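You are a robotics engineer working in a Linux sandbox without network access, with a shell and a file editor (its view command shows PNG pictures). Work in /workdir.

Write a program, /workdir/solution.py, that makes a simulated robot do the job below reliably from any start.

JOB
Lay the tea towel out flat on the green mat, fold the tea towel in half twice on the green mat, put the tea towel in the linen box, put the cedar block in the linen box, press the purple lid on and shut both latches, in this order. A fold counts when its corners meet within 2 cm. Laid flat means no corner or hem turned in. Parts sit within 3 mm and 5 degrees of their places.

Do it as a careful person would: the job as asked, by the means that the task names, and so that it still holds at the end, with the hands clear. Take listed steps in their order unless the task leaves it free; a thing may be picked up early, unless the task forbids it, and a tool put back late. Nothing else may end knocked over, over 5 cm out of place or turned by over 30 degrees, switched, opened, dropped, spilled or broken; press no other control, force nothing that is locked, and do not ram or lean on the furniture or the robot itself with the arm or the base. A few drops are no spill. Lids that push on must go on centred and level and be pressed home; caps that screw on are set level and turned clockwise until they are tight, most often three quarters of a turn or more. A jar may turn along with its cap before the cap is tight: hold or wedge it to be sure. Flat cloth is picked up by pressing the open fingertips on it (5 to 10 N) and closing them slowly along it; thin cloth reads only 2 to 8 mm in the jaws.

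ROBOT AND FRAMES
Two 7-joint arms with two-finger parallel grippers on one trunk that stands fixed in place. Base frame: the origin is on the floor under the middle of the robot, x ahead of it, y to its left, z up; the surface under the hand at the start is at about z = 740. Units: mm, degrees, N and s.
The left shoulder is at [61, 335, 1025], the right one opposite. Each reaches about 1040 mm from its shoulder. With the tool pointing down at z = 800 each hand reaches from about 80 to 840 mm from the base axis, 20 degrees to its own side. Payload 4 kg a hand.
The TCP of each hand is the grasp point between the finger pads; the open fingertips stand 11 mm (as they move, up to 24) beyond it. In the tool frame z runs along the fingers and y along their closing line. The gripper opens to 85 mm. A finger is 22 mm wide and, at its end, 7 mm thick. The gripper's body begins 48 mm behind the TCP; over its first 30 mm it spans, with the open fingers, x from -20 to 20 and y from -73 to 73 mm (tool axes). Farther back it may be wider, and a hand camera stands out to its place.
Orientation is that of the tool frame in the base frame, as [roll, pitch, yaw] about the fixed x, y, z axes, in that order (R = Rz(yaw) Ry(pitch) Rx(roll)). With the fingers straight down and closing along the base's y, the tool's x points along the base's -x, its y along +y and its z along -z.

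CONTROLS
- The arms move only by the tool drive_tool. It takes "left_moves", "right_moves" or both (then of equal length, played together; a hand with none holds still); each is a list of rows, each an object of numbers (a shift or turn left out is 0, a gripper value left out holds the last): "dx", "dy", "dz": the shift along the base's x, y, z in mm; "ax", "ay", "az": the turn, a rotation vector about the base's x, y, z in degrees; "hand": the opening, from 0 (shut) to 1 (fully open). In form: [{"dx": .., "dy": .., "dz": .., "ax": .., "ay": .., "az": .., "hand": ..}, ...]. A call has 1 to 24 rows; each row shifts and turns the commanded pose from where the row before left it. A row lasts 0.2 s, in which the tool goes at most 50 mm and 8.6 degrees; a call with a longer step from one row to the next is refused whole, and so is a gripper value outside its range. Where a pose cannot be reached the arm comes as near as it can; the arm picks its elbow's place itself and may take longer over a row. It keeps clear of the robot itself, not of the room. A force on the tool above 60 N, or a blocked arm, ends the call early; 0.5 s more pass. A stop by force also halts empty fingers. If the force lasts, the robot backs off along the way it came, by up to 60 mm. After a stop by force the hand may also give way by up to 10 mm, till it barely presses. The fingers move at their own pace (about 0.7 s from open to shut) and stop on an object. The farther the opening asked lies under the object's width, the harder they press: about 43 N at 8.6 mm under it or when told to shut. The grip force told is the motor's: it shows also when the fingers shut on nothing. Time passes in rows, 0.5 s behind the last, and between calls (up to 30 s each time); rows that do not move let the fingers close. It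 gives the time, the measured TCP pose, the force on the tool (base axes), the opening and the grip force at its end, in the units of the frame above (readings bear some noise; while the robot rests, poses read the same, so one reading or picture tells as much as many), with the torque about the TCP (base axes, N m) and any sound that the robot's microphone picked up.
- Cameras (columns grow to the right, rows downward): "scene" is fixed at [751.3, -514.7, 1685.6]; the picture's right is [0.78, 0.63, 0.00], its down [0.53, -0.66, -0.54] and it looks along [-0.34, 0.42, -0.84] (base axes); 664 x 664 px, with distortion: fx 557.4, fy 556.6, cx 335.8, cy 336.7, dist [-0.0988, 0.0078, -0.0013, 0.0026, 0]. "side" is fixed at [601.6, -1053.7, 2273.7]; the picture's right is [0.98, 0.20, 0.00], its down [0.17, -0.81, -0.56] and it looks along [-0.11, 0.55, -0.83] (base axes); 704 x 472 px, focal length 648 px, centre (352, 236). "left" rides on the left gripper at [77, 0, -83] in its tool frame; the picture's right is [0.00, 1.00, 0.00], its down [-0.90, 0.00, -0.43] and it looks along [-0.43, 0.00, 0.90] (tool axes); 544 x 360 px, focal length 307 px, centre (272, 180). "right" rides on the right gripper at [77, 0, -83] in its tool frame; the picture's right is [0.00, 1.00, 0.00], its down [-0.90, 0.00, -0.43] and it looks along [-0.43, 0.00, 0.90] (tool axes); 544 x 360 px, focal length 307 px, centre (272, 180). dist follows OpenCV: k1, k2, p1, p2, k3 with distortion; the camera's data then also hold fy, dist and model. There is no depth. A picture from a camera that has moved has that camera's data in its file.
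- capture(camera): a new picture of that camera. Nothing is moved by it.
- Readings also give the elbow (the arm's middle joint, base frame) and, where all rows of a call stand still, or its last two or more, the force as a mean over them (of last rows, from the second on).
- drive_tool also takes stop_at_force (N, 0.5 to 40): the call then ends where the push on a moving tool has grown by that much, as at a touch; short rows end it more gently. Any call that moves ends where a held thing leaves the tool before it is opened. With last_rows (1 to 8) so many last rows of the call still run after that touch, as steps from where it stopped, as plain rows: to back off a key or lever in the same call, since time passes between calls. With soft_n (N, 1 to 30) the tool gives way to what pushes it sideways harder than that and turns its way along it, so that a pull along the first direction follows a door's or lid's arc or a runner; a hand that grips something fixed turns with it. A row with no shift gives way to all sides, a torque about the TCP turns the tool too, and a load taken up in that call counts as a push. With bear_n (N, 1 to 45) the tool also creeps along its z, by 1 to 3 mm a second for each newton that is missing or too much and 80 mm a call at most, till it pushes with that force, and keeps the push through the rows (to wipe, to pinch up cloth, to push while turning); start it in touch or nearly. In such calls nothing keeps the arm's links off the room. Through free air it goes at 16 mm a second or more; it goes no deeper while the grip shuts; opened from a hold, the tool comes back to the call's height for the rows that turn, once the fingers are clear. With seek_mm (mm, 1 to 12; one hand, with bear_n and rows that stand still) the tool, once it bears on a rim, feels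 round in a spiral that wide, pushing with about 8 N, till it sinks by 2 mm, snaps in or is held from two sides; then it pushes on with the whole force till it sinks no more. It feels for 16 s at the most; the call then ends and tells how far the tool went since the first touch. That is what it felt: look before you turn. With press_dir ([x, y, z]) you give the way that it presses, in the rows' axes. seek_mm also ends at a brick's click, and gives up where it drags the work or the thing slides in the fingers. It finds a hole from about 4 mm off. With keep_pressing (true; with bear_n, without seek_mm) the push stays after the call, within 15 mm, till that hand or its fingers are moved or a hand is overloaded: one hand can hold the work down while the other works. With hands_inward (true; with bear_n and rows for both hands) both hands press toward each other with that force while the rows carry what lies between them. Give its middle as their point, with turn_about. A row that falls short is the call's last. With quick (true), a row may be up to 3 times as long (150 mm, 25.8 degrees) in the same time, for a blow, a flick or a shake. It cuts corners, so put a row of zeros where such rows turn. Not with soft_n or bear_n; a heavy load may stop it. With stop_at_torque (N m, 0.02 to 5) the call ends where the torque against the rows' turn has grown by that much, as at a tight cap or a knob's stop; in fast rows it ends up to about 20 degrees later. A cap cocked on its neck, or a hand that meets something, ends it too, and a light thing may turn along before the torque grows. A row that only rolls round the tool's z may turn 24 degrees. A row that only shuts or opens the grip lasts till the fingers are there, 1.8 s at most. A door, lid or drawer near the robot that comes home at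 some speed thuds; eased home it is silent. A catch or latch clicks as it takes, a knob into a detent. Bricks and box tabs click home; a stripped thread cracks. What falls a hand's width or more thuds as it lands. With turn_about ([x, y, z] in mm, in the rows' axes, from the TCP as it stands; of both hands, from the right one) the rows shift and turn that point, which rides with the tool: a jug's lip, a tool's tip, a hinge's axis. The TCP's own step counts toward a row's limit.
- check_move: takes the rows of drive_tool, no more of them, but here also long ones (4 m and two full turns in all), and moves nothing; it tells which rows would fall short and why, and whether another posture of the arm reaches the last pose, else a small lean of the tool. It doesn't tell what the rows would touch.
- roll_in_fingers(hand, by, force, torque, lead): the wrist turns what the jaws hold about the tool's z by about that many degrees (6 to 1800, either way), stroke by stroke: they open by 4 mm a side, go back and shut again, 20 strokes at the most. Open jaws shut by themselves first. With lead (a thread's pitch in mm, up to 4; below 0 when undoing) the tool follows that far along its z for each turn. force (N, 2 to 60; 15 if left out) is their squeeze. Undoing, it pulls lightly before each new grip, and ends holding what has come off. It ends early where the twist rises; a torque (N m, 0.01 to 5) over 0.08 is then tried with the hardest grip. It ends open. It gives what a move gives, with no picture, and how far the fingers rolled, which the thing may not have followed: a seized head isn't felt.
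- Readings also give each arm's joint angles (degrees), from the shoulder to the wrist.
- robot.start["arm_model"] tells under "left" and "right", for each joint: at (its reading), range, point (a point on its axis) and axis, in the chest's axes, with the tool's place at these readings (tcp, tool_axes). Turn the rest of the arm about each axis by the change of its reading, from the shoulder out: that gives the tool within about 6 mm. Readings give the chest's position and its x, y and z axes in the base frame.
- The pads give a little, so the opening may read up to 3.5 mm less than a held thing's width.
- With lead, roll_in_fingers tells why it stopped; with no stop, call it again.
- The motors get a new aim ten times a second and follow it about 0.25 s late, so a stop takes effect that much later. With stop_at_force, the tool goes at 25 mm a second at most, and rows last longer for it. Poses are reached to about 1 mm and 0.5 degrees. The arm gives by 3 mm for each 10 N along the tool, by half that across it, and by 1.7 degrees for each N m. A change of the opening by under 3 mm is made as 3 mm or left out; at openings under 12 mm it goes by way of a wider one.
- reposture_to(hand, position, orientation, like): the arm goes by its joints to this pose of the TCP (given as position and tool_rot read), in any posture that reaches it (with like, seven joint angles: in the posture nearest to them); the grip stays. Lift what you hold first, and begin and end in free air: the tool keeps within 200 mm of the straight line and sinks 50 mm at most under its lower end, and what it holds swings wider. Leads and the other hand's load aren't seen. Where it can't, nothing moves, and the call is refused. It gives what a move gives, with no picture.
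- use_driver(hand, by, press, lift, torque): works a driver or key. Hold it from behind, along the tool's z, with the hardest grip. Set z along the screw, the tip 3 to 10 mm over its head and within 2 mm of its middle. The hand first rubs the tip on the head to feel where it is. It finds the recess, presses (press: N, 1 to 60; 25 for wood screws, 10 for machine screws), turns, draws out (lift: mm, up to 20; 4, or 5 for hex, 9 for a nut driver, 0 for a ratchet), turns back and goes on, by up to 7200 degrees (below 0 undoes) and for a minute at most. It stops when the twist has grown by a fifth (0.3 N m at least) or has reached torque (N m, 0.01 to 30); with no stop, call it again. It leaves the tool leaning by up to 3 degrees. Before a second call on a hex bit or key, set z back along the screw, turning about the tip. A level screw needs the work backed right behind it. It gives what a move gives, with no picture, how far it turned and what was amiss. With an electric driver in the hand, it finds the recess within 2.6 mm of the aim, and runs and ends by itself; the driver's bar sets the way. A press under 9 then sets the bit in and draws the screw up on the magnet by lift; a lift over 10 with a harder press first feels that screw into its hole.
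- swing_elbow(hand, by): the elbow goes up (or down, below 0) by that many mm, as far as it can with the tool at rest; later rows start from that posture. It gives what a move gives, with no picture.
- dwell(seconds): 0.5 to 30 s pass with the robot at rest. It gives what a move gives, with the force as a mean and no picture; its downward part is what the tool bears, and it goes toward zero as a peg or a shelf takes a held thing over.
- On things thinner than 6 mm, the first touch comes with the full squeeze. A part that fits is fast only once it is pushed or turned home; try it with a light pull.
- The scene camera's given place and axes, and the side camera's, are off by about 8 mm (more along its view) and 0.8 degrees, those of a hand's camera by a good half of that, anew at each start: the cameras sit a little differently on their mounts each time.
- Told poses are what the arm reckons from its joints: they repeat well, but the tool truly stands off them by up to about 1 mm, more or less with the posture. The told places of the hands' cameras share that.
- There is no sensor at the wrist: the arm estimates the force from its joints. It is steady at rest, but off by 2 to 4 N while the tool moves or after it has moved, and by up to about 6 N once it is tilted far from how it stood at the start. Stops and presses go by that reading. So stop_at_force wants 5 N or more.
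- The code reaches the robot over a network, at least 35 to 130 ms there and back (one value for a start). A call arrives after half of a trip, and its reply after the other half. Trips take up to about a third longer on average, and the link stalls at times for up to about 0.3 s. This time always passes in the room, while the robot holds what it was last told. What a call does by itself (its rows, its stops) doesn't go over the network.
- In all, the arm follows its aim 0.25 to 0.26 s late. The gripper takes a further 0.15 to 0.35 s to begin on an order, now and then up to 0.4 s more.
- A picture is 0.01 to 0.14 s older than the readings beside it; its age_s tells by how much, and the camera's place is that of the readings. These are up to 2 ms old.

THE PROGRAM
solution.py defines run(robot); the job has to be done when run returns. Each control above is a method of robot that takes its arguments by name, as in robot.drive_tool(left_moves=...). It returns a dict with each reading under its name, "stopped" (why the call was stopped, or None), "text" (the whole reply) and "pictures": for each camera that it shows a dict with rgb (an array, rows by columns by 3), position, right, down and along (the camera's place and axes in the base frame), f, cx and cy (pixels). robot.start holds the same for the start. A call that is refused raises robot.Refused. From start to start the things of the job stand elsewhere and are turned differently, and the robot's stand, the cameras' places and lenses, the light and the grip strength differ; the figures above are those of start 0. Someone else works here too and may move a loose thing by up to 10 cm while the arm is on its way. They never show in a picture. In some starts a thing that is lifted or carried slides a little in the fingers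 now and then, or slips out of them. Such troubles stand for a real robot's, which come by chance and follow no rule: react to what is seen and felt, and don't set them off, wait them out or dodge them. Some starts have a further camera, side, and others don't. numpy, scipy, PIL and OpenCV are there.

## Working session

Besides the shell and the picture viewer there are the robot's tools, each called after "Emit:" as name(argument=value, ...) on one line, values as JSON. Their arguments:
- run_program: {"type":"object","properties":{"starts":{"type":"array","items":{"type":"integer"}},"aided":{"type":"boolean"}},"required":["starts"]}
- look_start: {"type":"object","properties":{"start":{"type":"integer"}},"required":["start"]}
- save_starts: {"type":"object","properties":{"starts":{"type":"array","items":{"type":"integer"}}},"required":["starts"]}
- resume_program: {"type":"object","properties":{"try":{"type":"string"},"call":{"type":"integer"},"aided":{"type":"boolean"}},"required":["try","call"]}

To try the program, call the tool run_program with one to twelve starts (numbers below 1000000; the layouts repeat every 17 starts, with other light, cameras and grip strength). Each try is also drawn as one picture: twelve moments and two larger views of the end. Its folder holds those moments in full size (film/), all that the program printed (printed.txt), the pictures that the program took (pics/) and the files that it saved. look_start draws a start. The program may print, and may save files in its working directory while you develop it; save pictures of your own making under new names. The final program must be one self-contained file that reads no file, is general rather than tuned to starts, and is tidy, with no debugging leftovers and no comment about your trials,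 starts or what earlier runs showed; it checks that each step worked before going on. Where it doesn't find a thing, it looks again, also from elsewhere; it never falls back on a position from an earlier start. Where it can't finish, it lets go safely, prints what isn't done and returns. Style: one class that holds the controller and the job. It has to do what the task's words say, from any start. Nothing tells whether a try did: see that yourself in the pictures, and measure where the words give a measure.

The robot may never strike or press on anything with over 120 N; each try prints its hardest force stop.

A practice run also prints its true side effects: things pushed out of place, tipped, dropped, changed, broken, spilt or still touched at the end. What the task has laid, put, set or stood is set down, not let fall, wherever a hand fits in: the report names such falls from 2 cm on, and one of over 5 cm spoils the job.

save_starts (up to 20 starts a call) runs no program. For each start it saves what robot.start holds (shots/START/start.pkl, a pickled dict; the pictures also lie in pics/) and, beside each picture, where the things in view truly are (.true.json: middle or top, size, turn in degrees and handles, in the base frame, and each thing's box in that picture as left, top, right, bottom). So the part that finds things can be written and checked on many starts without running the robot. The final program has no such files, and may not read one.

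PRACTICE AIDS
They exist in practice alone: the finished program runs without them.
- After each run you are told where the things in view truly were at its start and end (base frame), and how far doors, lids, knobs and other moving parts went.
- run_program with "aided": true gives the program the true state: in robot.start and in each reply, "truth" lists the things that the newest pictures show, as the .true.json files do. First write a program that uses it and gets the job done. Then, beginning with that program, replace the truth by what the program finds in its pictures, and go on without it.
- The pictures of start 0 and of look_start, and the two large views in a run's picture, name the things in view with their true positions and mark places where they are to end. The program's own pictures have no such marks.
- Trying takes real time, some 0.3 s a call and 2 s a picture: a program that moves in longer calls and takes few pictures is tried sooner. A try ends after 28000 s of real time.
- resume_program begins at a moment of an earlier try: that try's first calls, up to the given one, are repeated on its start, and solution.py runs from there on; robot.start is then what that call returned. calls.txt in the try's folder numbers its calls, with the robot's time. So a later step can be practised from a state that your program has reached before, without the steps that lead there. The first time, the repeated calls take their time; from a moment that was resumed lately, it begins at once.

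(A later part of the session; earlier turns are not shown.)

```bash
cd /workdir; cat src/52_spread.py src/54_fold.py
```

```text
    # ---------------------------------------------------------------- laying the towel out

    def spread_towel(self, towel):
        """Works on the towel till it is seen to lie flat on the mat, and returns its frame."""
        turns, tried = 0, set()
        for _ in range(40):
            frame = towel and self.towel_frame(towel)
            square = frame and frame['share'] > 0.95 and not frame['cut']
            smooth = square and frame['share'] > 0.99 and frame['dent'] < 8 and frame['lack'] < (13 if 'pull' in tried else 9)
            if smooth and self.over_mat(frame['places'], 2).all():
                if self.lies_down(frame['corners'][2], 7.5 if turns > 3 or turns % 2 and self.unfurlings == 1 else 4.5):
                    self.say('STEP FLAT')
                    return frame
                tried.add('pull')
            if towel is None or towel['area'] < 12000:
                self.fetch_towel()
            elif self.tired(): pass
            elif frame and frame['share'] > 0.96 and frame['cut'] and 'iron' not in tried:
                self.iron_corners(frame['cut'])
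                tried.add('iron')
            elif square and frame['dent'] < 10 and frame['lack'] < 20 and 'pull' not in tried:
                self.pull_edge(frame)
                tried.add('pull')
            elif frame and (turns == 0 or turns < 6 and norm(frame['places'][0] - frame['places'][3]) > TOWEL_SIZE[0] - 22):
                self.turn_over(frame)
                turns, tried = turns + 1, set()
            else:
                self.unfurl_from(towel['corners'] + towel['tips'])
                turns, tried = 0, set()
            towel = self.look_at_mat()
        raise Unfinished('the tea towel is not laid flat')

    def look_at_mat(self):
        self.go({'left': self.view_pose('left', self.on_mat(-34, 0), 500, 180)}, opening=85)
        return self.see_towel(self.shoot('left'), self.mat[:2], (230, 290))

    def fetch_towel(self):
        """Finds the towel where it lies off the mat, and starts on it."""
        heap = self.find('tea towel', self.spot_towel, 400, 180)
        box = self.places.get('box')
        if box is not None and norm(heap - box[:2]) < 150:
            place = box[:2] + np.clip(heap - box[:2], (-50, -30), (50, 30))
            self.unfurl_from([dict(place=place + [0, 24], inward=toward(-90))])
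            return
        corners = self.see_corners(self.last_picture, heap, (190, 210), TABLE_Z + 2)
        if not corners:
            corners = self.see_corners(self.look_at('left', heap + [0, 90], 280, 150), heap, (190, 210), TABLE_Z + 2)
        corners.sort(key=lambda corner: -corner['score'] - corner['place'][1] / 500)
        self.say('heap', heap, [(np.round(c['place']).tolist(), round(float(c['score']), 2)) for c in corners])
        self.unfurl_from(corners + [dict(place=heap + toward(way) * 55, inward=-toward(way)) for way in (180, 135)])

    def plan_start(self, end):
        """The hand for a corner or a tip by which the towel is first lifted, and its plan; None if neither can take it."""
        first = 'left' if self.mat_coordinates(end['place'])[1] > -90 else 'right'
        for hand in (first, other(first)):
            along = self.mat[2] - SIDE[hand] * 90
            plan = self.plan_corner(hand, end, along) if 'long' in end else self.plan_tip(hand, end, along + 35)
            if plan:
                return hand, *plan
        return None

    def unfurl_from(self, ends):
        """Takes the towel by the first of these corners and tips that a hand can reach, and unfurls it. A corner has
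        to show again from close by; else those that do show from there come first."""
        for _ in range(10):
            if not ends:
                return
            end, *ends = ends
            plan = self.plan_start(end)
            if plan and 'long' in end:
                self.send({other(plan[0]): self.rest_pose(other(plan[0]))})
                self.hover({plan[0]: plan[1]})
                found = self.corners_below(plan[0], end['place'], 190)
                corner = self.same_corner(end, found, 130) or (end if 'close' in end else None)
                self.say('corner', end['place'], heading(end['long']), corner and corner['place'])
                if corner is None:
                    ends = [dict(new, close=True) for new in found if new['score'] > 0.3] + ends
                end, plan = corner, corner and self.plan_start(corner)
            if plan:
                hand, pose, yaw = plan
                twist = np.sign(wrap(heading(end['short']) - heading(end['long']))) if 'long' in end else 1
                self.send({other(hand): self.rest_pose(other(hand))})
                self.hover({hand: pose})
                if not (self.pinch_firmly({hand: pose}, {hand: unit(pose[:2] - end['place'])}) and self.unfurl(hand, yaw, twist)):
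                    self.put_down()
                return

    def unfurl(self, hand, yaw, twist):
        """With one corner in the hand, the other hand takes the opposite corner from the end of the towel's train.
        Laid down by that diagonal, the towel shows the corner at the end of the long edge, and is laid flat by that
        edge. `twist` is 1 where the corner's short edge runs to the left of its long one, else -1."""
        self.unfurlings += 1
        side, helper = SIDE[hand], other(hand)
        along, trail = self.mat[2] - side * 90, side * twist
        yaws = {hand: yaw - 35 * twist}
        self.move({hand: self.above(hand, self.pose(hand), 140)}, step=25)
        train = [(60, -side * 60, 420), (20, -side * 150, 500), (20, -side * 115, 470), (20, side * 280, 190)]
        if not (self.holds_cloth(hand) and self.carry(yaws, (0, 0), train)):
            return False
        self.trace('train')

        towel = self.look_beside(helper, self.on_mat(30, -side * 20))
        if towel is None:
            return False
        cloth = towel['xy'][towel['cloth']]
        end = cloth[np.argmax(cloth @ toward(along))]
        near, far = (cloth[np.linalg.norm(cloth - end, axis=1) < reach].mean(0) for reach in (35, 70))
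        inward = unit(far - end)
        plan = self.plan_tip(helper, dict(place=near - inward * 22, inward=inward), along + 180)
        if plan is None or norm(near - self.pose(hand)[:2]) < 200:
            return False
        self.hover({helper: plan[0]})
        if not self.pinch_firmly({helper: plan[0]}, {helper: inward}):
            return False
        yaws[helper] = plan[1]
        if not self.carry(yaws, (0, min(self.span(), 380)), [(20, 70 * side, 230), (trail * -150, 20, 290)]):
            return False
        line = (0, self.draw_taut(440) - 6)
        self.peek('diagonal')
        if not self.carry(yaws, line, [(trail * x, 20, z) for x, z in ((-170, 270), (-145, 225), (-40, 145), (70, 65), (135, 25))]):
            return False
        self.release([helper], PINCH_WIDTH)

        expected = self.on_mat(trail * -10, 20 - side * (280 - line[1] / 2))
        towel = self.look_beside(helper, expected)
        ends = [] if towel is None else [corner for corner in towel['corners'] if corner['long'] @ toward(along) < -0.4] + towel['tips']
        ends = [end for end in ends if 280 < norm(end['place'] - self.pose(hand)[:2]) < 400 and norm(end['place'] - expected[:2]) < 130]
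        self.say('ends', expected, [(np.round(e['place']).tolist(), 'long' in e) for e in ends])
        plan = self.plan_end(helper, ends[0], along + 180, trail) if ends else None
        if plan is None:
            return False
        self.hover({helper: plan[0]})
        if 'long' in ends[0]:
            plan = self.plan_corner(helper, self.corner_again(helper, ends[0], 40), along + 180) or plan
        if not self.pinch_firmly({helper: plan[0]}, {helper: unit(plan[0][:2] - ends[0]['place'])}):
            return False
        self.move({hand: self.above(hand, self.pose(hand), 70) for hand in SIDE}, step=25)
        return self.lay_out({hand: yaw, helper: plan[1]}, 290, 350, 263)

    def look_beside(self, hand, place):
        """Looks at the mat round a place while the other hand goes on holding the towel."""
        self.send({hand: self.view_pose(hand, np.r_[place[:2], MAT_Z], 320, SIDE[hand] * 180)}, opening={hand: 85})
        return self.see_towel(self.shoot(hand), place[:2], (170, 230))

    def plan_end(self, hand, end, goal, trail):
        """Plans the pinch of a corner or a tip at the end of a long edge, which is to run along the heading `goal`."""
        if 'long' in end:
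            return self.plan_corner(hand, end, goal)
        return self.plan_tip(hand, end, goal + 45 * trail * SIDE[hand])

    def lay_out(self, yaws, slack, taut, drop):
        """Hangs the towel by its long edge, `drop` long, over the mat's near side, draws that edge taut and drags
        the towel down toward the far side. Tells whether the hands held it to the end."""
        if not self.carry(yaws, (0, min(self.span() - 8, slack)), [(x, 0, drop + 55) for x in (-90, -150)]):
            return False
        line = (0, self.draw_taut(taut) - 3)
        if not (self.carry(yaws, line, [(-195, 0, drop + 37), (-172, 0, drop + 3), (drop - 171, 0, 44)])
                and self.carry(yaws, line, [(drop - 149, 0, 24), (drop - 140, 0, 8)], step=12)):
            return False
        self.unroll_hem(toward(self.mat[2]), 282 - drop if drop < 250 else 20)
        return True

    def turn_over(self, frame):
        """Takes a towel that lies about open by its near edge and lays it out the other side up."""
        ends = dict(left=frame['corners'][0], right=frame['corners'][3])
        self.say('TURN', -1, [(np.round(e['place']).tolist(), round(float(e['score']), 2)) for e in ends.values()])
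        yaws = {hand: side * 90 + self.mat[2] for hand, side in SIDE.items()}
        self.hover({hand: self.plan_sweep(hand, end['place'] + end['long'] * 12, end['short'], 1, (yaws[hand], 0, 0))[0][0]
                    for hand, end in ends.items()})
        ends = {hand: self.corner_again(hand, end, 15) for hand, end in ends.items()}
        edges = {hand: end['place'] + end['long'] * 12 for hand, end in ends.items()}
        self.say('KIND', 3)
        if not (self.gather_edge(edges, {hand: end['short'] for hand, end in ends.items()}, 1) and self.lay_out(yaws, 355, 380, 235)):
            self.put_down()

    def towel_frame(self, towel):
        """For a towel that lies about open on the mat: its corners (near left, far left, far right, near right),
        with a score of 0 for those that don't lie bare, and how far the outline is drawn in between them."""
        outline = towel['outline'][~towel['hidden']]
        _, angle, size = self.rectangle(outline)
        axes = turn2(wrap(angle - 90, 180)).T
        if towel['area'] < 0.7 * np.prod(TOWEL_SIZE) or np.abs(size - TOWEL_SIZE).max() > 70:
            return None
        corners = []
        for signs in np.array([[-1, 1], [1, 1], [1, -1], [-1, -1]]):
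            short, long = -signs[:, None] * axes
            tip, place = self.square_corner(outline, long, short)
            corner = dict(place=place, long=long, short=short, score=0)
            corners.append(next((bare for bare in towel['corners'] if norm(bare['place'] - tip) < 9 and bare['long'] @ long > 0.7), corner))
        places = np.array([corner['place'] for corner in corners])
        dent = max(cv2.pointPolygonTest(places.astype(np.float32), tuple(map(float, point)), True) for point in outline[::4])
        lack = np.max(np.tile(TOWEL_SIZE[::-1], 2) - np.linalg.norm(places - np.roll(places, -1, 0), axis=1))
        share = towel['area'] / np.prod(TOWEL_SIZE)
        corners = [dict(corner, gap=np.linalg.norm(outline - corner['place'], axis=1).min()) for corner in corners]
        cut = [corner for corner in corners if corner['gap'] > 4.6]
        self.say('frame', np.round(places).tolist(), 'dent', dent, 'lack', lack, 'bare', np.array([c['score'] for c in corners]) * 10, 'share', share * 100, 'gaps', np.array([c['gap'] for c in corners]))
        return dict(corners=corners, places=places, towel=towel, share=share, dent=dent, lack=lack, cut=cut)

    @staticmethod
    def square_corner(outline, long, short):
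        """The tip of an outline from which its edges run these two ways, and the place where those edges meet."""
        tip = outline[np.argmin(outline @ (long + short))]
        near = outline[np.linalg.norm(outline - tip, axis=1) < 26]
        return tip, (near @ short).min() * short + (near @ long).min() * long

    def lies_down(self, corner, limit):
        """Whether the far right corner, which the first fold turns on to the mat, does not stand up. Seen aslant from
        outside, a standing corner is missing from the outline by more than the limit."""
        self.send({'right': self.aim('right', np.r_[corner['place'] - corner['short'] * 25, MAT_Z + 90], heading(corner['short']))}, opening=85)
        close = self.see_towel(self.shoot('right'), corner['place'] + 30 * (corner['long'] + corner['short']), (65, 65))
        if close is None:
            return False
        place = self.square_corner(close['outline'], corner['long'], corner['short'])[1]
        self.say('STAND short right', np.linalg.norm(close['outline'] - place, axis=1).min(), place - corner['place'], limit)
        return np.linalg.norm(close['outline'] - place, axis=1).min() < limit

    def iron_corners(self, corners):
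        """Strokes corners that stand up or lie turned over on top outward with the shut fingertips, and presses them down."""
        for corner in corners:
            out = -unit(corner['long'] + corner['short'])
            hand = 'left' if self.mat_coordinates(corner['place'])[1] > 0 else 'right'
            yaw = SIDE[hand] * 180 + wrap(heading(out) + 90, 180)
            reach = 2 * min(corner['gap'], 30) + 20
            way = [self.holding(hand, np.r_[corner['place'] - out * inset, MAT_Z + z], yaw) for inset, z in ((reach, 50), (reach, 5), (7, 5))]
            self.say('IRON', hand, corner['place'], corner['gap'])
            self.go({hand: way[0]}, opening={hand: 0})
            self.move({hand: way[1]}, step=20)
            self.move({hand: way[2]}, step=8)
            self.press([hand], 6, 3)
            self.lift([hand], 60, step=30)

    def pull_edge(self, frame):
        """Draws wrinkles out: the shut fingertips press on the long edge that lags more behind its place,
        each where its half of that edge lags most, and slide it there."""
        places, out = self.mat_coordinates(frame['places']), TOWEL_SIZE[1] / 2 + 10
        ends = dict(left=places[:2, 1].min(), right=places[2:, 1].max())
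        plans = []
        for way in (1, -1):
            spots = {}
            for hand, side in SIDE.items():
                edge = [(self.mat_coordinates(self.cloth_ends(frame['towel'], self.on_mat(0, ends[hand] - side * inset)[:2], self.mat[2])[int(way > 0)]), bonus)
                        for inset, bonus in ((15, 0), (45, 2), (80, 4), (110, 1))]
                spots[hand] = min(edge, key=lambda spot: way * spot[0][0] - spot[1])[0]
            plans.append((sum(out - way * x for x, _ in spots.values()), way, spots))
        _, way, spots = max(plans, key=lambda plan: plan[0])
        middle = places[:, 1].mean()
        spare = np.clip(TOWEL_SIZE[0] - np.ptp(places[[1, 2] if way > 0 else [0, 3], 1]), 0, 30)
        poses = {hand: self.holding(hand, self.on_mat(x - way * 9, y, 9), SIDE[hand] * 270) for hand, (x, y) in spots.items()}
        shifts = {hand: turn2(self.mat[2]) @ [way * max(4, out - way * x), np.clip(middle, -10, 10) - middle + SIDE[hand] * spare / 2]
                  for hand, (x, y) in spots.items()}
        self.say('PULL', way, *spots.values(), *shifts.values())
        self.slide(poses, shifts)

    def slide(self, poses, shifts):
        """Presses the shut fingertips on the cloth, and moves them on by the shifts."""
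        self.send({hand: self.above(hand, pose, 60) for hand, pose in poses.items()}, opening=0)
        self.move(poses, step=25)
        self.press(poses, 5)
        self.trace('pressed')
        count = math.ceil(max(map(norm, shifts.values())) / 8)
        self.drive({hand: [{'dx': float(dx) / count, 'dy': float(dy) / count}] * count + [{}] for hand, (dx, dy) in shifts.items()},
                   bear_n=5, press_dir=[0, 0, -1])
        self.trace('pulled')
        self.lift(poses, 60, step=30)

    # ---------------------------------------------------------------- folding the towel

    def look_close(self, hand):
        """The towel as a hovering hand sees it."""
        return self.see_towel(self.shoot(hand), self.mat[:2], (200, 250))

    def upright(self, hand, xy, z, yaw):
        """The pose that has the fingertips, opened for a pinch, round xy and z over the mat."""
        return self.at_tip(hand, np.r_[xy, MAT_Z + z], yaw, (0, 0), PINCH_WIDTH)

    def leave_crease(self, way):
        """Lets go of a crease that lies on the mat, so that it stays at the towel's edge."""
        self.grip(SIDE, 22)
        self.move({hand: [shifted(self.pose(hand), *way * 6, 10), shifted(self.pose(hand), *way * 15, 70)] for hand in SIDE}, step=15)

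    def fold_ends(self, frame):
        """The first fold: the hands lift the towel by the middles of its long edges, and drape it down again
        with its ends together. Tells whether they held it to the end."""
        edges = dict(left=frame['places'][[1, 2]].mean(0), right=frame['places'][[0, 3]].mean(0))
        angle = heading(edges['left'] - edges['right'])

        def grips():
            return {hand: self.upright(hand, edge - SIDE[hand] * 13 * toward(angle), 2, angle + 180) for hand, edge in edges.items()}

        for hand, pose in grips().items():
            self.hover({hand: pose})
        for hand, side in SIDE.items():
            towel = self.look_close(hand)
            if towel is None:
                return False
            edge = self.cloth_ends(towel, *self.middle_line(towel, edges[hand], angle))[int(side > 0)]
            self.say('edge middle', hand, edges[hand], edge)
            if norm(edge - edges[hand]) > 12:
                return False
            edges[hand] = edge
        angle = heading(edges['left'] - edges['right'])
        yaws = {hand: side * 180 + self.mat[2] for hand, side in SIDE.items()}
        crease = np.clip(-120 - self.mat[1], -140, -100)   # where both hands will reach the hems
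        if not (self.pinch(grips()) and self.carry(yaws, (self.span(), 0), [(0, 20, 60), (0, 50, 190), (0, crease + 295, 210)], step=30)):
            return False
        line = (self.draw_taut(275) - 4, 0)
        self.peek('drape1')
        if not self.carry(yaws, line, [(0, crease + y, z) for y, z in ((260, 185), (195, 158), (120, 112), (35, 45), (0, 8))], step=25):
            return False
        self.leave_crease(toward(self.mat[2] - 90))
        self.send({'right': self.rest_pose('right')})
        return True

    def take_side(self, towel, turn, layers, insets, stances):
        """Takes the folded towel by the side that faces `turn` degrees from straight ahead, each hand at its inset
        from an end of that side. Returns the place on it midway between the hands, with the heading that it faces;
        None if they don't hold it."""
        middle, angle, _ = self.rectangle(towel['outline'])
        angle = self.mat[2] + turn + wrap(angle - self.mat[2], 90)
        out, along = toward(angle), toward(angle + 90)
        reach, length = (np.max((towel['outline'] - middle) @ axis) - 2 for axis in (out, along))
        edges = {hand: middle + out * reach + side * along * (length - insets[hand]) for hand, side in SIDE.items()}
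        self.hover({hand: self.plan_sweep(hand, edge, -out, layers, stances[hand])[0][0] for hand, edge in edges.items()})
        for hand, side in SIDE.items():
            close = self.look_close(hand)
            if close is None:
                return None
            end = self.cloth_ends(close, edges[hand] - out * 25, heading(side * along))[1]
            edge = self.cloth_ends(close, end - side * along * insets[hand], angle)[1]
            self.say('side', hand, edges[hand], edge)
            if norm(edge - edges[hand]) > 14:
                return None
            edges[hand] = edge
        edges['left'] += along * max(0.0, LEAST_SPAN - (edges['left'] - edges['right']) @ along)
        if not self.gather_edge(edges, dict.fromkeys(SIDE, -out), layers):
            return None
        return np.r_[np.mean(list(edges.values()), 0), angle]

    def fold_sides(self, towel):
        """The second fold: the hands turn the far side over on to the near one. Tells whether they held it to the end."""
        origin = self.take_side(towel, 0, 2, dict(left=12, right=35), dict.fromkeys(SIDE, (90, 0, 0)))
        if origin is None:
            return False
        origin[:2] -= toward(origin[2]) * (self.rectangle(towel['outline'])[2][0] / 2 - 2)
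        course = [(35, 0, 76), (0, 0, 80), (-55, 0, 60), (-85, 0, 28), (-95, 0, 12)]
        if not self.follow(self.stations({hand: self.pose(hand)[3] for hand in SIDE}, (0, self.span()), course, origin), 14):
            return False
        self.iron_hem(-toward(origin[2]))
        return True

    def iron_hem(self, outward):
        """Lets go of a hem of two layers that has been turned over, so that it springs open, and strokes it flat."""
        tips = {hand: self.fingertips(hand) for hand in SIDE}
        self.grip(SIDE, 72)
        self.lift(SIDE, 45, step=20)
        self.peek('sprung')
        ways = {hand: [self.holding(hand, np.r_[tip + outward * on, MAT_Z + z], self.pose(hand)[3])
                       for on, z in ((-8, 47), (-8, 8), (20, 8), (48, 7))] for hand, tip in tips.items()}
        self.move({hand: way[0] for hand, way in ways.items()}, opening=0, settle=3)
        self.move({hand: way[1:] for hand, way in ways.items()}, step=9)
        self.move({hand: self.above(hand, self.pose(hand), 110) for hand in SIDE}, step=30)

    def fingertips(self, hand):
        """The x and y of the shut fingertips."""
        return self.backed(self.pose(hand), -finger_length(0))[:2]

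    def lift_into_box(self, towel, box):
        """Takes the folded towel by its hems, with all corners in the left hand, and draws it over the rim and down
        on to the box's floor. Tells whether the hands held it to the end."""
        start = self.take_side(towel, 90, 4, dict(left=24, right=11), dict(left=(180, 0, 0), right=(-180, -SPLAY, 0)))
        if start is None:
            return False
        line = (0, norm(self.fingertips('left') - self.fingertips('right')))

        def stations(origin, course, share):
            yaws = {hand: side * 180 - 90 + origin[2] for hand, side in SIDE.items()}
            splay = dict(left=0.45 * share * SPLAY, right=(1 - 0.45 * share) * SPLAY)
            return self.stations(yaws, line, [(x, 0, z) for x, z in course], origin, splay)

        over = start - np.r_[toward(start[2]) * 105, 20]
        end = box + np.r_[turn2(box[2]) @ [-165, 0], 0]
        legs = [stations(start, [(-90, 130)], 0)] + [stations(over + (end - over) * share, [(0, 257)], share) for share in np.linspace(0, 1, 6)]
        self.raise_elbows(['right'], 15)
        if not self.follow({hand: [leg[hand][0] for leg in legs] for hand in SIDE}, 26):
            return False
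        self.peek('over'); self.trace('over')
        if not self.follow(stations(end, [(0, 205), (55, 188), (105, 158), (145, 105), (172, 60), (195, 30), (224, 20)], 1), 16):
            return False
        self.trace('in')
        self.grip(SIDE, 52)
        self.move(stations(end, [(224, 120)], 1), step=20)
        return True

    def lies_folded(self, towel, size):
        """Whether the towel lies on the mat as a clean rectangle, its size that of the fold with the bulge of its edges."""
        if towel is None:
            return False
        seen = self.rectangle(towel['outline'])[2]
        self.say('CHECK', seen, 100 * towel['area'] / np.prod(seen))
        return np.all(np.abs(seen - 7 - size) < 9) and towel['area'] > 0.955 * np.prod(seen) and self.over_mat(towel['outline'], -3).all()

    def lies_in_box(self, box):
        """Whether the towel's stripes show as one straight band on the floor of the box."""
        xy = self.grid(box[:2], (200, 170))
        tone, seen = self.sample(self.look_at('right', box, 330, -90), xy, TABLE_Z + 12)
        stripes = xy[ndimage.binary_opening(self.shows('stripe', tone) & seen, np.ones((3, 3)))]
        inside = stripes[np.all(np.abs((stripes - box[:2]) @ turn2(box[2])) < (125, 95), axis=1)]
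        self.say('CHECK stripes', len(stripes), len(inside), len(inside) and self.rectangle(inside)[2])
        return len(inside) > 2000 and np.all(np.abs(self.rectangle(inside)[2] - (148, 48)) < 28)

    def pack_towel(self):
        """Lays the towel flat, folds it twice and puts it in the box. After each step it goes on from what it sees:
        a towel that no longer lies folded is laid flat anew."""
        towel, folds = None, 0
        for _ in range(20):
            if folds == 2 and self.lies_folded(towel, TOWEL_SIZE / 2):
                box = self.find_box()
                held = self.lift_into_box(towel, box)
                self.say('STEP IN', held)
                if held and self.lies_in_box(self.find_box()):
                    self.res(3)
                    return
                folds = 0
            elif folds and self.lies_folded(towel, (TOWEL_SIZE[1], TOWEL_SIZE[0] / 2)):
                held = self.fold_sides(towel)
                self.say('STEP F2', held)
                folds = 1 + held
            else:
                held = self.fold_ends(self.spread_towel(towel))
                self.say('STEP F1', held)
                folds = int(held)
            if not held:
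                self.put_down()
            towel = self.look_at_mat()
            self.res(folds)
        raise Unfinished('the tea towel is not folded and in the box')
```

```bash
cd /workdir; cat src/60_things.py src/70_pack.py src/75_lid.py src/80_job.py
```

```text
    # ---------------------------------------------------------------- seeing the box, the lid and the block

    def patches(self, picture, kind, z, near=None, half=230):
        """The patches of a colour on a level plane, round a place or all over the table, largest first.
        Each has its points, its area, its rectangle, and the tones that lie round it."""
        pitch = 2.0 if near is None else 0.5 if half < 120 else 1.0
        xy = self.grid((580, 0), (440, 720), pitch) if near is None else self.grid(near[:2], (half, half), pitch)
        tone, seen = self.sample(picture, xy, z)
        found = []
        for blob in self.blobs(self.shows(kind, tone) & seen, 3 if near is None else 5):
            gap = cv2.distanceTransform((~blob).astype(np.uint8), cv2.DIST_L2, 3) * pitch
            middle, angle, size = self.rectangle(xy[blob])
            found.append(dict(points=xy[blob], area=blob.sum() * pitch ** 2, middle=middle, angle=angle, size=size,
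                              around=tone[(gap > 5) & (gap < 18) & seen], whole=seen[gap < 3].all()))
        return [patch for patch in found if len(patch['around'])]

    def see_block(self, picture, near=None, half=230, z=TABLE_Z):
        """The block's x, y and heading, or None."""
        for patch in self.patches(picture, 'cedar', z + BLOCK_SIZE[2] * 0.6, near, half):
            warm = np.mean(patch['around'][:, 0] > 0.3)
            if patch['whole'] and 36 < patch['size'][0] < 76 and 800 < patch['area'] < 3300 and warm < 0.06:
                return np.r_[patch['middle'], patch['angle']]
        return None

    def see_lid(self, picture, near=None, half=260):
        """The lid's x, y and heading, roughly and from its outline, or None."""
        for patch in self.patches(picture, 'lid', TABLE_Z + 30, near, half):
            if np.all(np.abs(patch['size'] / LID_SIZE - 1.1) < 0.35) and patch['area'] > 35000:
                return np.r_[patch['middle'], patch['angle']]
        return None

    def lid_outline(self, picture, near):
        """The rays to the edge of the lid-coloured patch that lies at a place."""
        tone = cv2.GaussianBlur(picture['tone'], (0, 0), 1) - self.white[picture['camera']]
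        mask = self.shows('lid', tone)
        middle = self.project(picture, np.r_[near[:2], TABLE_Z + 40])[0]
        blobs = [blob for blob in self.blobs(mask & (picture['free'] > 0)) if blob.sum() > 8000]
        if not blobs:
            return np.zeros((0, 3))
        blob = min(blobs, key=lambda blob: norm(np.argwhere(blob).mean(0)[::-1] - middle))
        edge = max(cv2.findContours(blob.astype(np.uint8), cv2.RETR_EXTERNAL, cv2.CHAIN_APPROX_NONE)[0], key=len)[::3, 0]
        clear = cv2.erode(picture['free'] * ~self.shows('purple', tone), np.ones((9, 9), np.uint8), borderValue=0)
        return self.rays(picture, edge[clear[edge[:, 1], edge[:, 0]] > 0])

    def fit_lid(self, pictures, near):
        """The lid's pose, at the middle of its handle's top, fitted to its outline in pictures from two places."""
        views = [(self.camera_frame(picture)[0], self.lid_outline(picture, near)) for picture in pictures]

        def misses(lid):
            axes, off = tool_axes(lid[3], lid[4:]), []
            for place, rays in views:
                start, ways = (place - lid[:3]) @ axes, rays @ axes
                over = np.array([np.abs(start[:2] + ways[:, :2] * (depth - start[2]) / ways[:, 2:])
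                                 for depth in (4, HANDLE_HEIGHT)]) - np.array(LID_SIZE) / 2 + LID_ROUNDING
                outside = np.linalg.norm(np.maximum(over, 0), axis=2) + np.minimum(over.max(2), 0) - LID_ROUNDING
                off.append(outside.min(0))
            return np.concatenate(off)

        if min(len(rays) for _, rays in views) < 60:
            return None
        lid = np.r_[near[:2], TABLE_Z + 40, near[2], 0, 0]
        for scale in (10, 3, 1):
            lid = least_squares(misses, lid, loss='cauchy', f_scale=scale, x_scale='jac').x
        return lid if np.median(np.abs(misses(lid))) < 3 and norm(lid[4:]) < 40 else None

    def see_handle(self, picture, lid):
        """The lid's pose set right, in its own plane, by where its darker handle shows; None if that doesn't."""
        xy, normal = self.grid(lid[:2], (90, 90), 0.5), tool_axes(lid[3], lid[4:])[:, 2]
        z = lid[2] - (xy - lid[:2]) @ normal[:2] / normal[2]
        tone, seen = self.sample(picture, xy, z)
        mask = self.shows('lid', tone) & seen
        if mask.sum() < 20000:
            return None
        green = cv2.GaussianBlur(tone[..., 1], (0, 0), 1)
        pale, deep = np.percentile(green[mask], [65, 6])
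        for blob in self.blobs(mask & (green < pale + 0.45 * min(deep - pale, -0.15)), 7)[:1]:
            middle, _, size = self.rectangle(xy[blob])
            if np.all(np.abs(size - HANDLE_SIZE) < (16, 9)):
                turn = wrap(heading(np.linalg.eigh(np.cov(xy[blob].T))[1][:, 1]) - lid[3], 180)
                return lid + np.r_[middle - lid[:2], (lid[:2] - middle) @ normal[:2] / normal[2], turn, 0, 0]
        return None

    def see_box(self, picture, near=None, half=230):
        """The box's x, y and heading, from its two open latches, or None."""
        latches = [patch for patch in self.patches(picture, 'purple', LATCH_Z, near, half)
                   if 65 < patch['size'][0] < 118 and patch['size'][1] < 55]
        for one, two in itertools.combinations(latches, 2):
            line = one['middle'] - two['middle']
            across = all(abs(wrap(latch['angle'] - heading(line), 180)) > 65 for latch in (one, two))
            if not across or abs(norm(line) - 2 * LATCH_REACH + 28) > 30:
                continue
            ends = []
            for latch, way in ((one, unit(line)), (two, -unit(line))):
                out, aside = (latch['points'] @ turn2(heading(way))).T
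                edge = np.percentile(out, 98)
                ends.append(turn2(heading(way)) @ [edge, np.percentile(aside[out > edge - 14], [3, 97]).mean()])
            return np.r_[np.mean(ends, 0), wrap(heading(ends[0] - ends[1]), 180)]
        return None

    def look_at(self, hand, place, height, yaw=None):
        """Takes a picture of a place from above, or from as near to that as the hand reaches."""
        yaw = self.bearing(hand, place) + 180 if yaw is None else yaw
        for lower, tilt in ((0, 0), (0, -10), (40, -15), (80, -25), (0, 15), (0, 30), (0, 0)):
            pose = self.view_pose(hand, np.r_[place[:2], TABLE_Z], height - lower, yaw, tilt)
            if self.reaches(hand, pose[:3], pose[4:]):
                break
        self.go({hand: pose}, opening={hand: 0})
        return self.shoot(hand)

    def guesses(self, name, see):
        """Where to look for a thing: where it was last seen, where the fixed cameras show it, and then everywhere."""
        if name in self.places:
            yield self.places[name]
        yield from [place for place in map(see, self.first_pictures) if place is not None][:1]
        self.go({})
        for camera in set(self.robot.start['pictures']) - set(SIDE):
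            place = see(self.shoot(camera))
            if place is not None:
                yield place
        for y, x in itertools.product((350, 0, -350), (420, 700)):
            place = see(self.look_at(self.nearer_hand((x, y)), (x, y), 450))
            if place is not None:
                yield place

    def find(self, name, see, height, yaw=None):
        """Finds a thing and measures its place with a hand's camera."""
        for guess in self.guesses(name, see):
            hand = self.nearer_hand(guess)
            picture = self.look_at(hand, guess, height, yaw and yaw * SIDE[hand])
            place = see(picture, guess)
            if place is None and (guess := see(picture)) is not None:
                place = see(self.look_at(hand, guess, height, yaw and yaw * SIDE[hand]), guess)
            if place is not None:
                self.places[name] = place
                return place
        raise Unfinished(f'the {name} was not found')
    # ---------------------------------------------------------------- the block

    def find_box(self):
        return self.find('box', self.see_box, 370, 90)

    def plan_block(self, block, box):
        """The hand, its poses for taking the block and for setting it down, and the width that it grips.
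        Both poses lean alike, across the closing line, so the block comes down as flat as it lay."""
        for slope, hand in itertools.product(range(0, 42, 3), SIDE):
            for turn, width in ((0, BLOCK_SIZE[1]), (180, BLOCK_SIZE[1]), (90, BLOCK_SIZE[0]), (270, BLOCK_SIZE[0])):
                height = 3 + 11 * math.sin(math.radians(slope))
                poses = [self.at_tip(hand, np.r_[xy, z + height], way + 180, toward(way) * slope, width) for xy, z, way in
                         ((block[:2], TABLE_Z, block[2] + turn), (box[:2], TABLE_Z + 4, self.bearing(hand, box)))]
                if abs(self.winding(hand, block, poses[0][3])) < 100 and all(
                        self.reaches(hand, pose[:3] + [0, 0, dz], pose[4:]) for pose in poses for dz in (0, 110)):
                    return hand, *poses, width
        raise Unfinished('the block is out of reach')

    def take_block(self, box):
        """Picks the block up; returns the plan for it, or None if it is not in the hand."""
        block = self.find('block', self.see_block, 330)
        for _ in range(3):
            hand, take, put, width = self.plan_block(block, box)
            self.go({hand: shifted(take, dz=110)}, opening={hand: width + 32})
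            self.travel({hand: self.backed(take, 45)})
            seen = self.see_block(self.shoot(hand), block, 70)
            if seen is None:
                return None
            moved, block = norm(seen[:2] - block[:2]) + abs(wrap(seen[2] - block[2], 180)) / 2, seen
            if moved < 8:
                break
        self.move({hand: take}, step=20)
        self.grip([hand], 0)
        self.lift([hand], 25, step=20)
        self.trace('block', [hand])
        if abs(self.opening(hand) - width + 2) < 6:
            return hand, put, width
        self.let_go(hand, width + 32)
        return None

    @staticmethod
    def backed(pose, distance):
        """The pose drawn back along the fingers."""
        return shifted(pose, *(-distance * tool_axes(pose[3], pose[4:])[:, 2]))

    def let_go(self, hand, width):
        """Sets down what the hand holds, opens the hand and lifts it clear."""
        if self.opening(hand) > 1:
            self.lift([hand], TABLE_Z + 20 - self.pose(hand)[2], step=5, stop_at_force=6)
        self.grip([hand], width)
        self.travel({hand: self.level(hand)})

    def block_in_box(self, box):
        picture = self.look_at(self.nearer_hand(box), box, 370, SIDE[self.nearer_hand(box)] * 90)
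        return any(patch['area'] > 700 and np.all(np.abs((patch['middle'] - box[:2]) @ turn2(box[2])) < (115, 85))
                   for patch in self.patches(picture, 'cedar', TABLE_Z + 30, box))

    def pack_block(self):
        for _ in range(5):
            box = self.find_box()
            plan = self.take_block(box)
            if plan is None:
                continue
            hand, put, width = plan
            if self.go({hand: shifted(put, dz=110)}, loaded=True) and self.opening(hand) > width / 2:
                self.move({hand: shifted(put, dz=45)}, step=25)
                self.let_go(hand, width + 14)
            if self.block_in_box(box):
                return
        raise Unfinished('the cedar block is not in the box')

    # ---------------------------------------------------------------- the lid

    def find_lid(self):
        for _ in range(3):
            near = self.find('lid', self.see_lid, 450, 90)
            hand = self.nearer_hand(near)
            lid = self.fit_lid([self.look_at(hand, near[:2] + [x, 0], 450, SIDE[hand] * 90) for x in (-60, 70)], near)
            self.say('lid', lid)
            if lid is not None:
                lid[4:] *= norm(lid[4:]) > 3
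                return lid
        raise Unfinished('it does not show how the lid lies')

    def lid_grip(self, hand, lid):
        """The pose of a hand that holds the lid by its handle."""
        yaw = lid[3] + 180 * (abs(self.winding(hand, lid, lid[3])) > 90)
        return self.backed(self.aim(hand, lid[:3], yaw, lid[4:]), finger_length(HANDLE_SIZE[1]) - 3.5)

    def can_hold_lid(self, hand, lid):
        pose = self.lid_grip(hand, lid)
        return all(self.reaches(hand, self.backed(pose, distance)[:3], pose[4:]) for distance in (0, 100))

    def take_lid(self, hand, lid):
        """Grips the lid's handle after a last look from close by; tells whether it is between the fingers."""
        for _ in range(3):
            self.go({hand: self.backed(self.lid_grip(hand, lid), 100)}, opening={hand: 36})
            seen = self.see_handle(self.shoot(hand), lid)
            self.say('handle', seen, lid)
            if seen is None:
                return False
            moved, lid = norm(seen[:2] - lid[:2]), seen
            if moved < 4:
                break
        pose = self.lid_grip(hand, lid)
        self.move({hand: self.backed(pose, 14)}, step=25)
        self.move({hand: self.backed(pose, -25)}, step=3, stop_at_force=5)
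        self.grip([hand], 0)
        self.trace('gripped', [hand])
        return self.holds_lid(hand)

    def holds_lid(self, hand):
        return abs(self.opening(hand) - HANDLE_SIZE[1]) < 5

    def lid_slide(self, hand):
        """How far the held lid sits off the fingers' middle, along the tool's x axis."""
        pose, plane = self.pose(hand), self.grid((60, 0), (32, 30), 0.5)
        points = pose[:3] + np.insert(plane, 2, 20, axis=2) @ tool_axes(pose[3], pose[4:]).T
        green = cv2.GaussianBlur(self.sample(self.shoot(hand), points[..., :2], points[..., 2])[0][..., 1], (0, 0), 1)
        for blob in self.blobs(green < np.percentile(green, [8, 75]).mean(), 9)[:1]:
            return np.percentile(plane[blob][:, 0], 99) - HANDLE_SIZE[0] / 2
        return 0.0

    def carry_lid(self, hand, goal):
        """Sets the gripped lid down at the goal, a level pose of the lid, allowing for any slide in the fingers.
        Where it stays up on a rim, it is tried a little to each side."""
        start, pose = self.pose(hand), self.lid_grip(hand, goal)
        height = max(start[2] + 18 + 100 * math.sin(math.radians(norm(start[4:]))), pose[2] + 26)
        self.lift([hand], 12, step=6)
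        self.move({hand: [np.r_[start[:2], height, start[3:]], np.r_[pose[:2], height, pose[3:]], shifted(pose, dz=22)]}, step=25)
        for offset in ((0, 0), (-3, 0), (3, 0), (0, -3), (0, 3), (-5.5, 0), (5.5, 0)):
            if not self.holds_lid(hand):
                break
            there = shifted(pose, *(toward(pose[3]) * self.lid_slide(hand) + turn2(goal[3]) @ offset))
            self.move({hand: shifted(there, dz=20)})
            self.move({hand: shifted(there, dz=-8)}, step=2, stop_at_force=8)
            self.say('lid down', offset, self.pose(hand)[2] - pose[2])
            if self.pose(hand)[2] < pose[2] + 4.5 or goal[2] < RIM_Z - 10 or offset == (5.5, 0):
                break
            self.move({hand: shifted(there, dz=20)}, step=8)
        self.grip([hand], 42)
        self.lift([hand], 60)

    def measure_box(self):
        """The box's place as the mean of two opposite views, whose errors cancel."""
        for _ in range(3):
            box = self.find_box()
            hand = self.nearer_hand(box)
            views = [self.see_box(self.look_at(hand, box, 310, SIDE[hand] * yaw), box) for yaw in (90, 270)]
            if all(view is not None for view in views) and norm(views[0][:2] - views[1][:2]) < 6:
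                return views[0] + np.r_[views[1][:2] - views[0][:2], wrap(views[1][2] - views[0][2], 180)] / 2
        return box

    def press_lid(self, hand, lid):
        """Presses on the middle of the lid; tells whether that then lies as low as it does when it is home."""
        pose = self.at_tip(hand, lid[:3], self.lid_grip(hand, lid)[3], (0, 0), 0)
        self.go({hand: shifted(pose, dz=60)}, opening={hand: 0})
        self.move({hand: shifted(pose, dz=10)})
        self.drive({hand: [{}] * 12}, bear_n=32, press_dir=[0, 0, -1])
        self.trace('press', [hand])
        height = self.pose(hand)[2] - finger_length(0)
        self.lift([hand], 80)
        return height < LID_HOME_Z + 5.5

    def put_lid_on(self):
        """Brings the lid on to the box and presses it home. A lid that lies where the hand at the box cannot take it
        level goes on to the mat first."""
        box = self.places['box']
        hand = self.nearer_hand(box)
        for _ in range(16):
            lid = self.find_lid()
            level = norm(lid[4:]) < 3
            on_box = level and lid[2] > RIM_Z - 10 and norm(lid[:2] - box[:2]) < 12
            if on_box and self.press_lid(hand, lid):
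                self.places['lid'] = lid[[0, 1, 3]]
                return
            if on_box or level and lid[2] < TABLE_Z + 30 and self.can_hold_lid(hand, lid):
                box = self.measure_box()
                carrier, goal = hand, np.r_[box[:2], LID_HOME_Z, box[2], 0, 0]
            else:
                carrier = hand if self.can_hold_lid(hand, lid) else other(hand)
                goal = np.r_[self.on_mat(-10, 10, HANDLE_HEIGHT), self.mat[2], 0, 0]
            if self.take_lid(carrier, lid):
                self.carry_lid(carrier, goal)
                self.places['lid'] = goal[[0, 1, 3]]
            else:
                self.grip([carrier], 42)
        raise Unfinished('the lid is not on the box')

    # ---------------------------------------------------------------- the latches

    def latch_way(self, hand, place, out):
        """Poses along which the side of the shut fingers comes down beside a latch, lifts it by its tip and swings it
        over the lid."""
        arc = [(190, 130), (190, 19), (178, 19), (178, 34), (176, 45), (171, 54), (164, 61), (157, 65), (151, 66)]
        across = toward(wrap(heading(out), 180) - SIDE[hand] * 90)
        for slope in sorted(range(-9, 52, 3), key=lambda slope: abs(slope - 7)):
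            way = [self.at_tip(hand, np.r_[place + out * (reach + 11), TABLE_Z + z], wrap(heading(out), 180) + 180, across * slope, 0)
                   for reach, z in arc]
            if all(self.reaches(hand, pose[:3], pose[4:]) for pose in way):
                return way
        raise Unfinished('a latch is out of reach')

    def see_latch(self, picture, lid, out):
        """How far a latch stands out from the lid's middle, and where along it the fingers have the most room."""
        plane, turn = self.grid((185, 0), (55, 66)), turn2(heading(out))
        tone, _ = self.sample(picture, lid[:2] + plane @ turn.T, LID_HOME_Z + 5)
        reach = max((plane[blob][:, 0].max() for blob in self.blobs(self.shows('purple', tone))[:1]), default=0)
        tone, _ = self.sample(picture, lid[:2] + plane @ turn.T, TABLE_Z + 32)
        clutter = plane[(tone[..., 0] > 0.4) & (plane[..., 0] > 175) & (plane[..., 0] < 222)][:, 1]
        aside = min((0, -18, 18, -33, 33), key=lambda aside: np.sum(np.abs(clutter - aside) < 32) // 40)
        return reach, lid[:2] + turn @ [0, aside]

    def hold_box(self, hand, lid):
        """Leaves a hand pressing on the lid, so that the light box stays in its place; tells whether it does."""
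        tip = np.r_[lid[:2] + turn2(wrap(lid[3], 180)) @ [35, SIDE[hand] * 52], LID_HOME_Z - 3]
        lean = self.least_lean(hand, tip + [0, 0, 90])
        if lean is None:
            raise Unfinished('the box is out of reach')
        pose = self.at_tip(hand, tip, self.bearing(hand, tip) + SIDE[hand] * 315, lean, 0)
        self.send({other(hand): self.rest_pose(other(hand))}, opening=0)
        if not self.send({hand: shifted(pose, dz=60)}, opening=0):
            return False
        self.raise_elbows(SIDE)
        self.move({hand: shifted(pose, dz=10)})
        pressed = self.drive({hand: [{}] * 10}, bear_n=26, press_dir=[0, 0, -1], keep_pressing=True)
        self.say('hold', self.pose(hand) - pose); self.trace('hold')
        return pressed and np.all(np.abs(self.pose(hand) - pose)[:3] < (15, 15, 9))

    def shut_latch(self, hand, place, out, hangs):
        """Swings a latch up if it hangs open, and pushes it home."""
        way, inward = self.latch_way(hand, place, out), [*map(float, -out), 0.0]
        if (self.travel({hand: [self.level(hand), shifted(way[0], dy=SIDE[hand] * 120, dz=50), shifted(way[0], dz=50), shifted(way[1], dz=75)]})
                and self.move({hand: way[1] if hangs else way[-3]}, step=5, stop_at_force=8)):
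            if hangs:
                self.move({hand: way[2]}, step=3, stop_at_force=6)
                self.drive({hand: [{}] * 4}, bear_n=6, press_dir=inward)
                rise = [self.row(a, a + (b - a) / 4) for a, b in zip(way[2:], way[3:]) for _ in range(4)]
                self.drive({hand: rise}, bear_n=6, press_dir=inward)
                self.trace('risen', [hand])
            self.drive({hand: [{}] * 8}, bear_n=14, press_dir=inward)
            self.trace('pushed', [hand])
            self.move({hand: shifted(self.pose(hand), *(out * 15), 5)})
        self.travel({hand: self.level(hand)})

    def shut_latches(self):
        """Shuts the latches. They count as home when they look it and the box stood still while they were pushed."""
        lid = np.insert(self.places['lid'], 2, LID_HOME_Z)
        hand, held_at = self.nearer_hand(lid), None
        for _ in range(6):
            picture = self.look_at(hand, lid, 380, SIDE[hand] * 90)
            seen = self.see_handle(picture, np.r_[lid[:2], LID_HOME_Z, lid[3], 0, 0])
            if seen is None:
                lid = self.find_lid()
                continue
            lid = seen
            latches = [(*self.see_latch(picture, lid, out), out) for out in (toward(lid[3]), -toward(lid[3]))]
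            self.say('latches', latches[0][0], latches[1][0], latches[0][1] - lid[:2]); self.tl()
            if held_at is not None and norm(lid[:2] - held_at) < 7 and all(reach < LATCH_SHUT for reach, _, _ in latches):
                return
            if self.hold_box(other(hand), lid):
                held_at = lid[:2]
                for reach, place, out in latches:
                    self.shut_latch(hand, place, out, reach > LATCH_SHUT)
                    self.travel({hand: shifted(self.pose(hand), dy=SIDE[hand] * 150)})
            self.lift([other(hand)], 70)
            self.send({other(hand): self.rest_pose(other(hand))})
        raise Unfinished('the latches are not both shut')

    # ---------------------------------------------------------------- the whole job

    def get_ready(self):
        self.find_mat()
        self.calibrate()
        self.find_box()

    def stand_back(self):
        """Sets down whatever the hands hold, and takes them away."""
        for hand in SIDE:
            if self.opening(hand) > 0.6 and self.now[hand + '_gripper_force'] > 2:
                self.let_go(hand, self.opening(hand) + 25)
        self.go({})

    def work(self):
        """Does the steps in their order; one that fails is begun anew, twice at the most."""
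        steps = [('find the mat and the box', self.get_ready),
                 ('lay the tea towel flat, fold it twice and put it in the box', self.pack_towel),
                 ('put the cedar block in the box', self.pack_block),
                 ('press the lid on', self.put_lid_on),
                 ('shut both latches', self.shut_latches)]
        failures = 0
        while steps and failures < 3:
            try:
                steps[0][1]()
                self.say('STEP done', steps[0][0][:14])
                steps, failures = steps[1:], 0
            except (Unfinished, self.robot.Refused) as trouble:
                print('Trouble:', trouble)
                self.say('STEP trouble', trouble)
                failures += 1
                self.stand_back()
        self.stand_back()
        print('Not done: ' + '; '.join(words for words, _ in steps) if steps else 'The job is done.')
```

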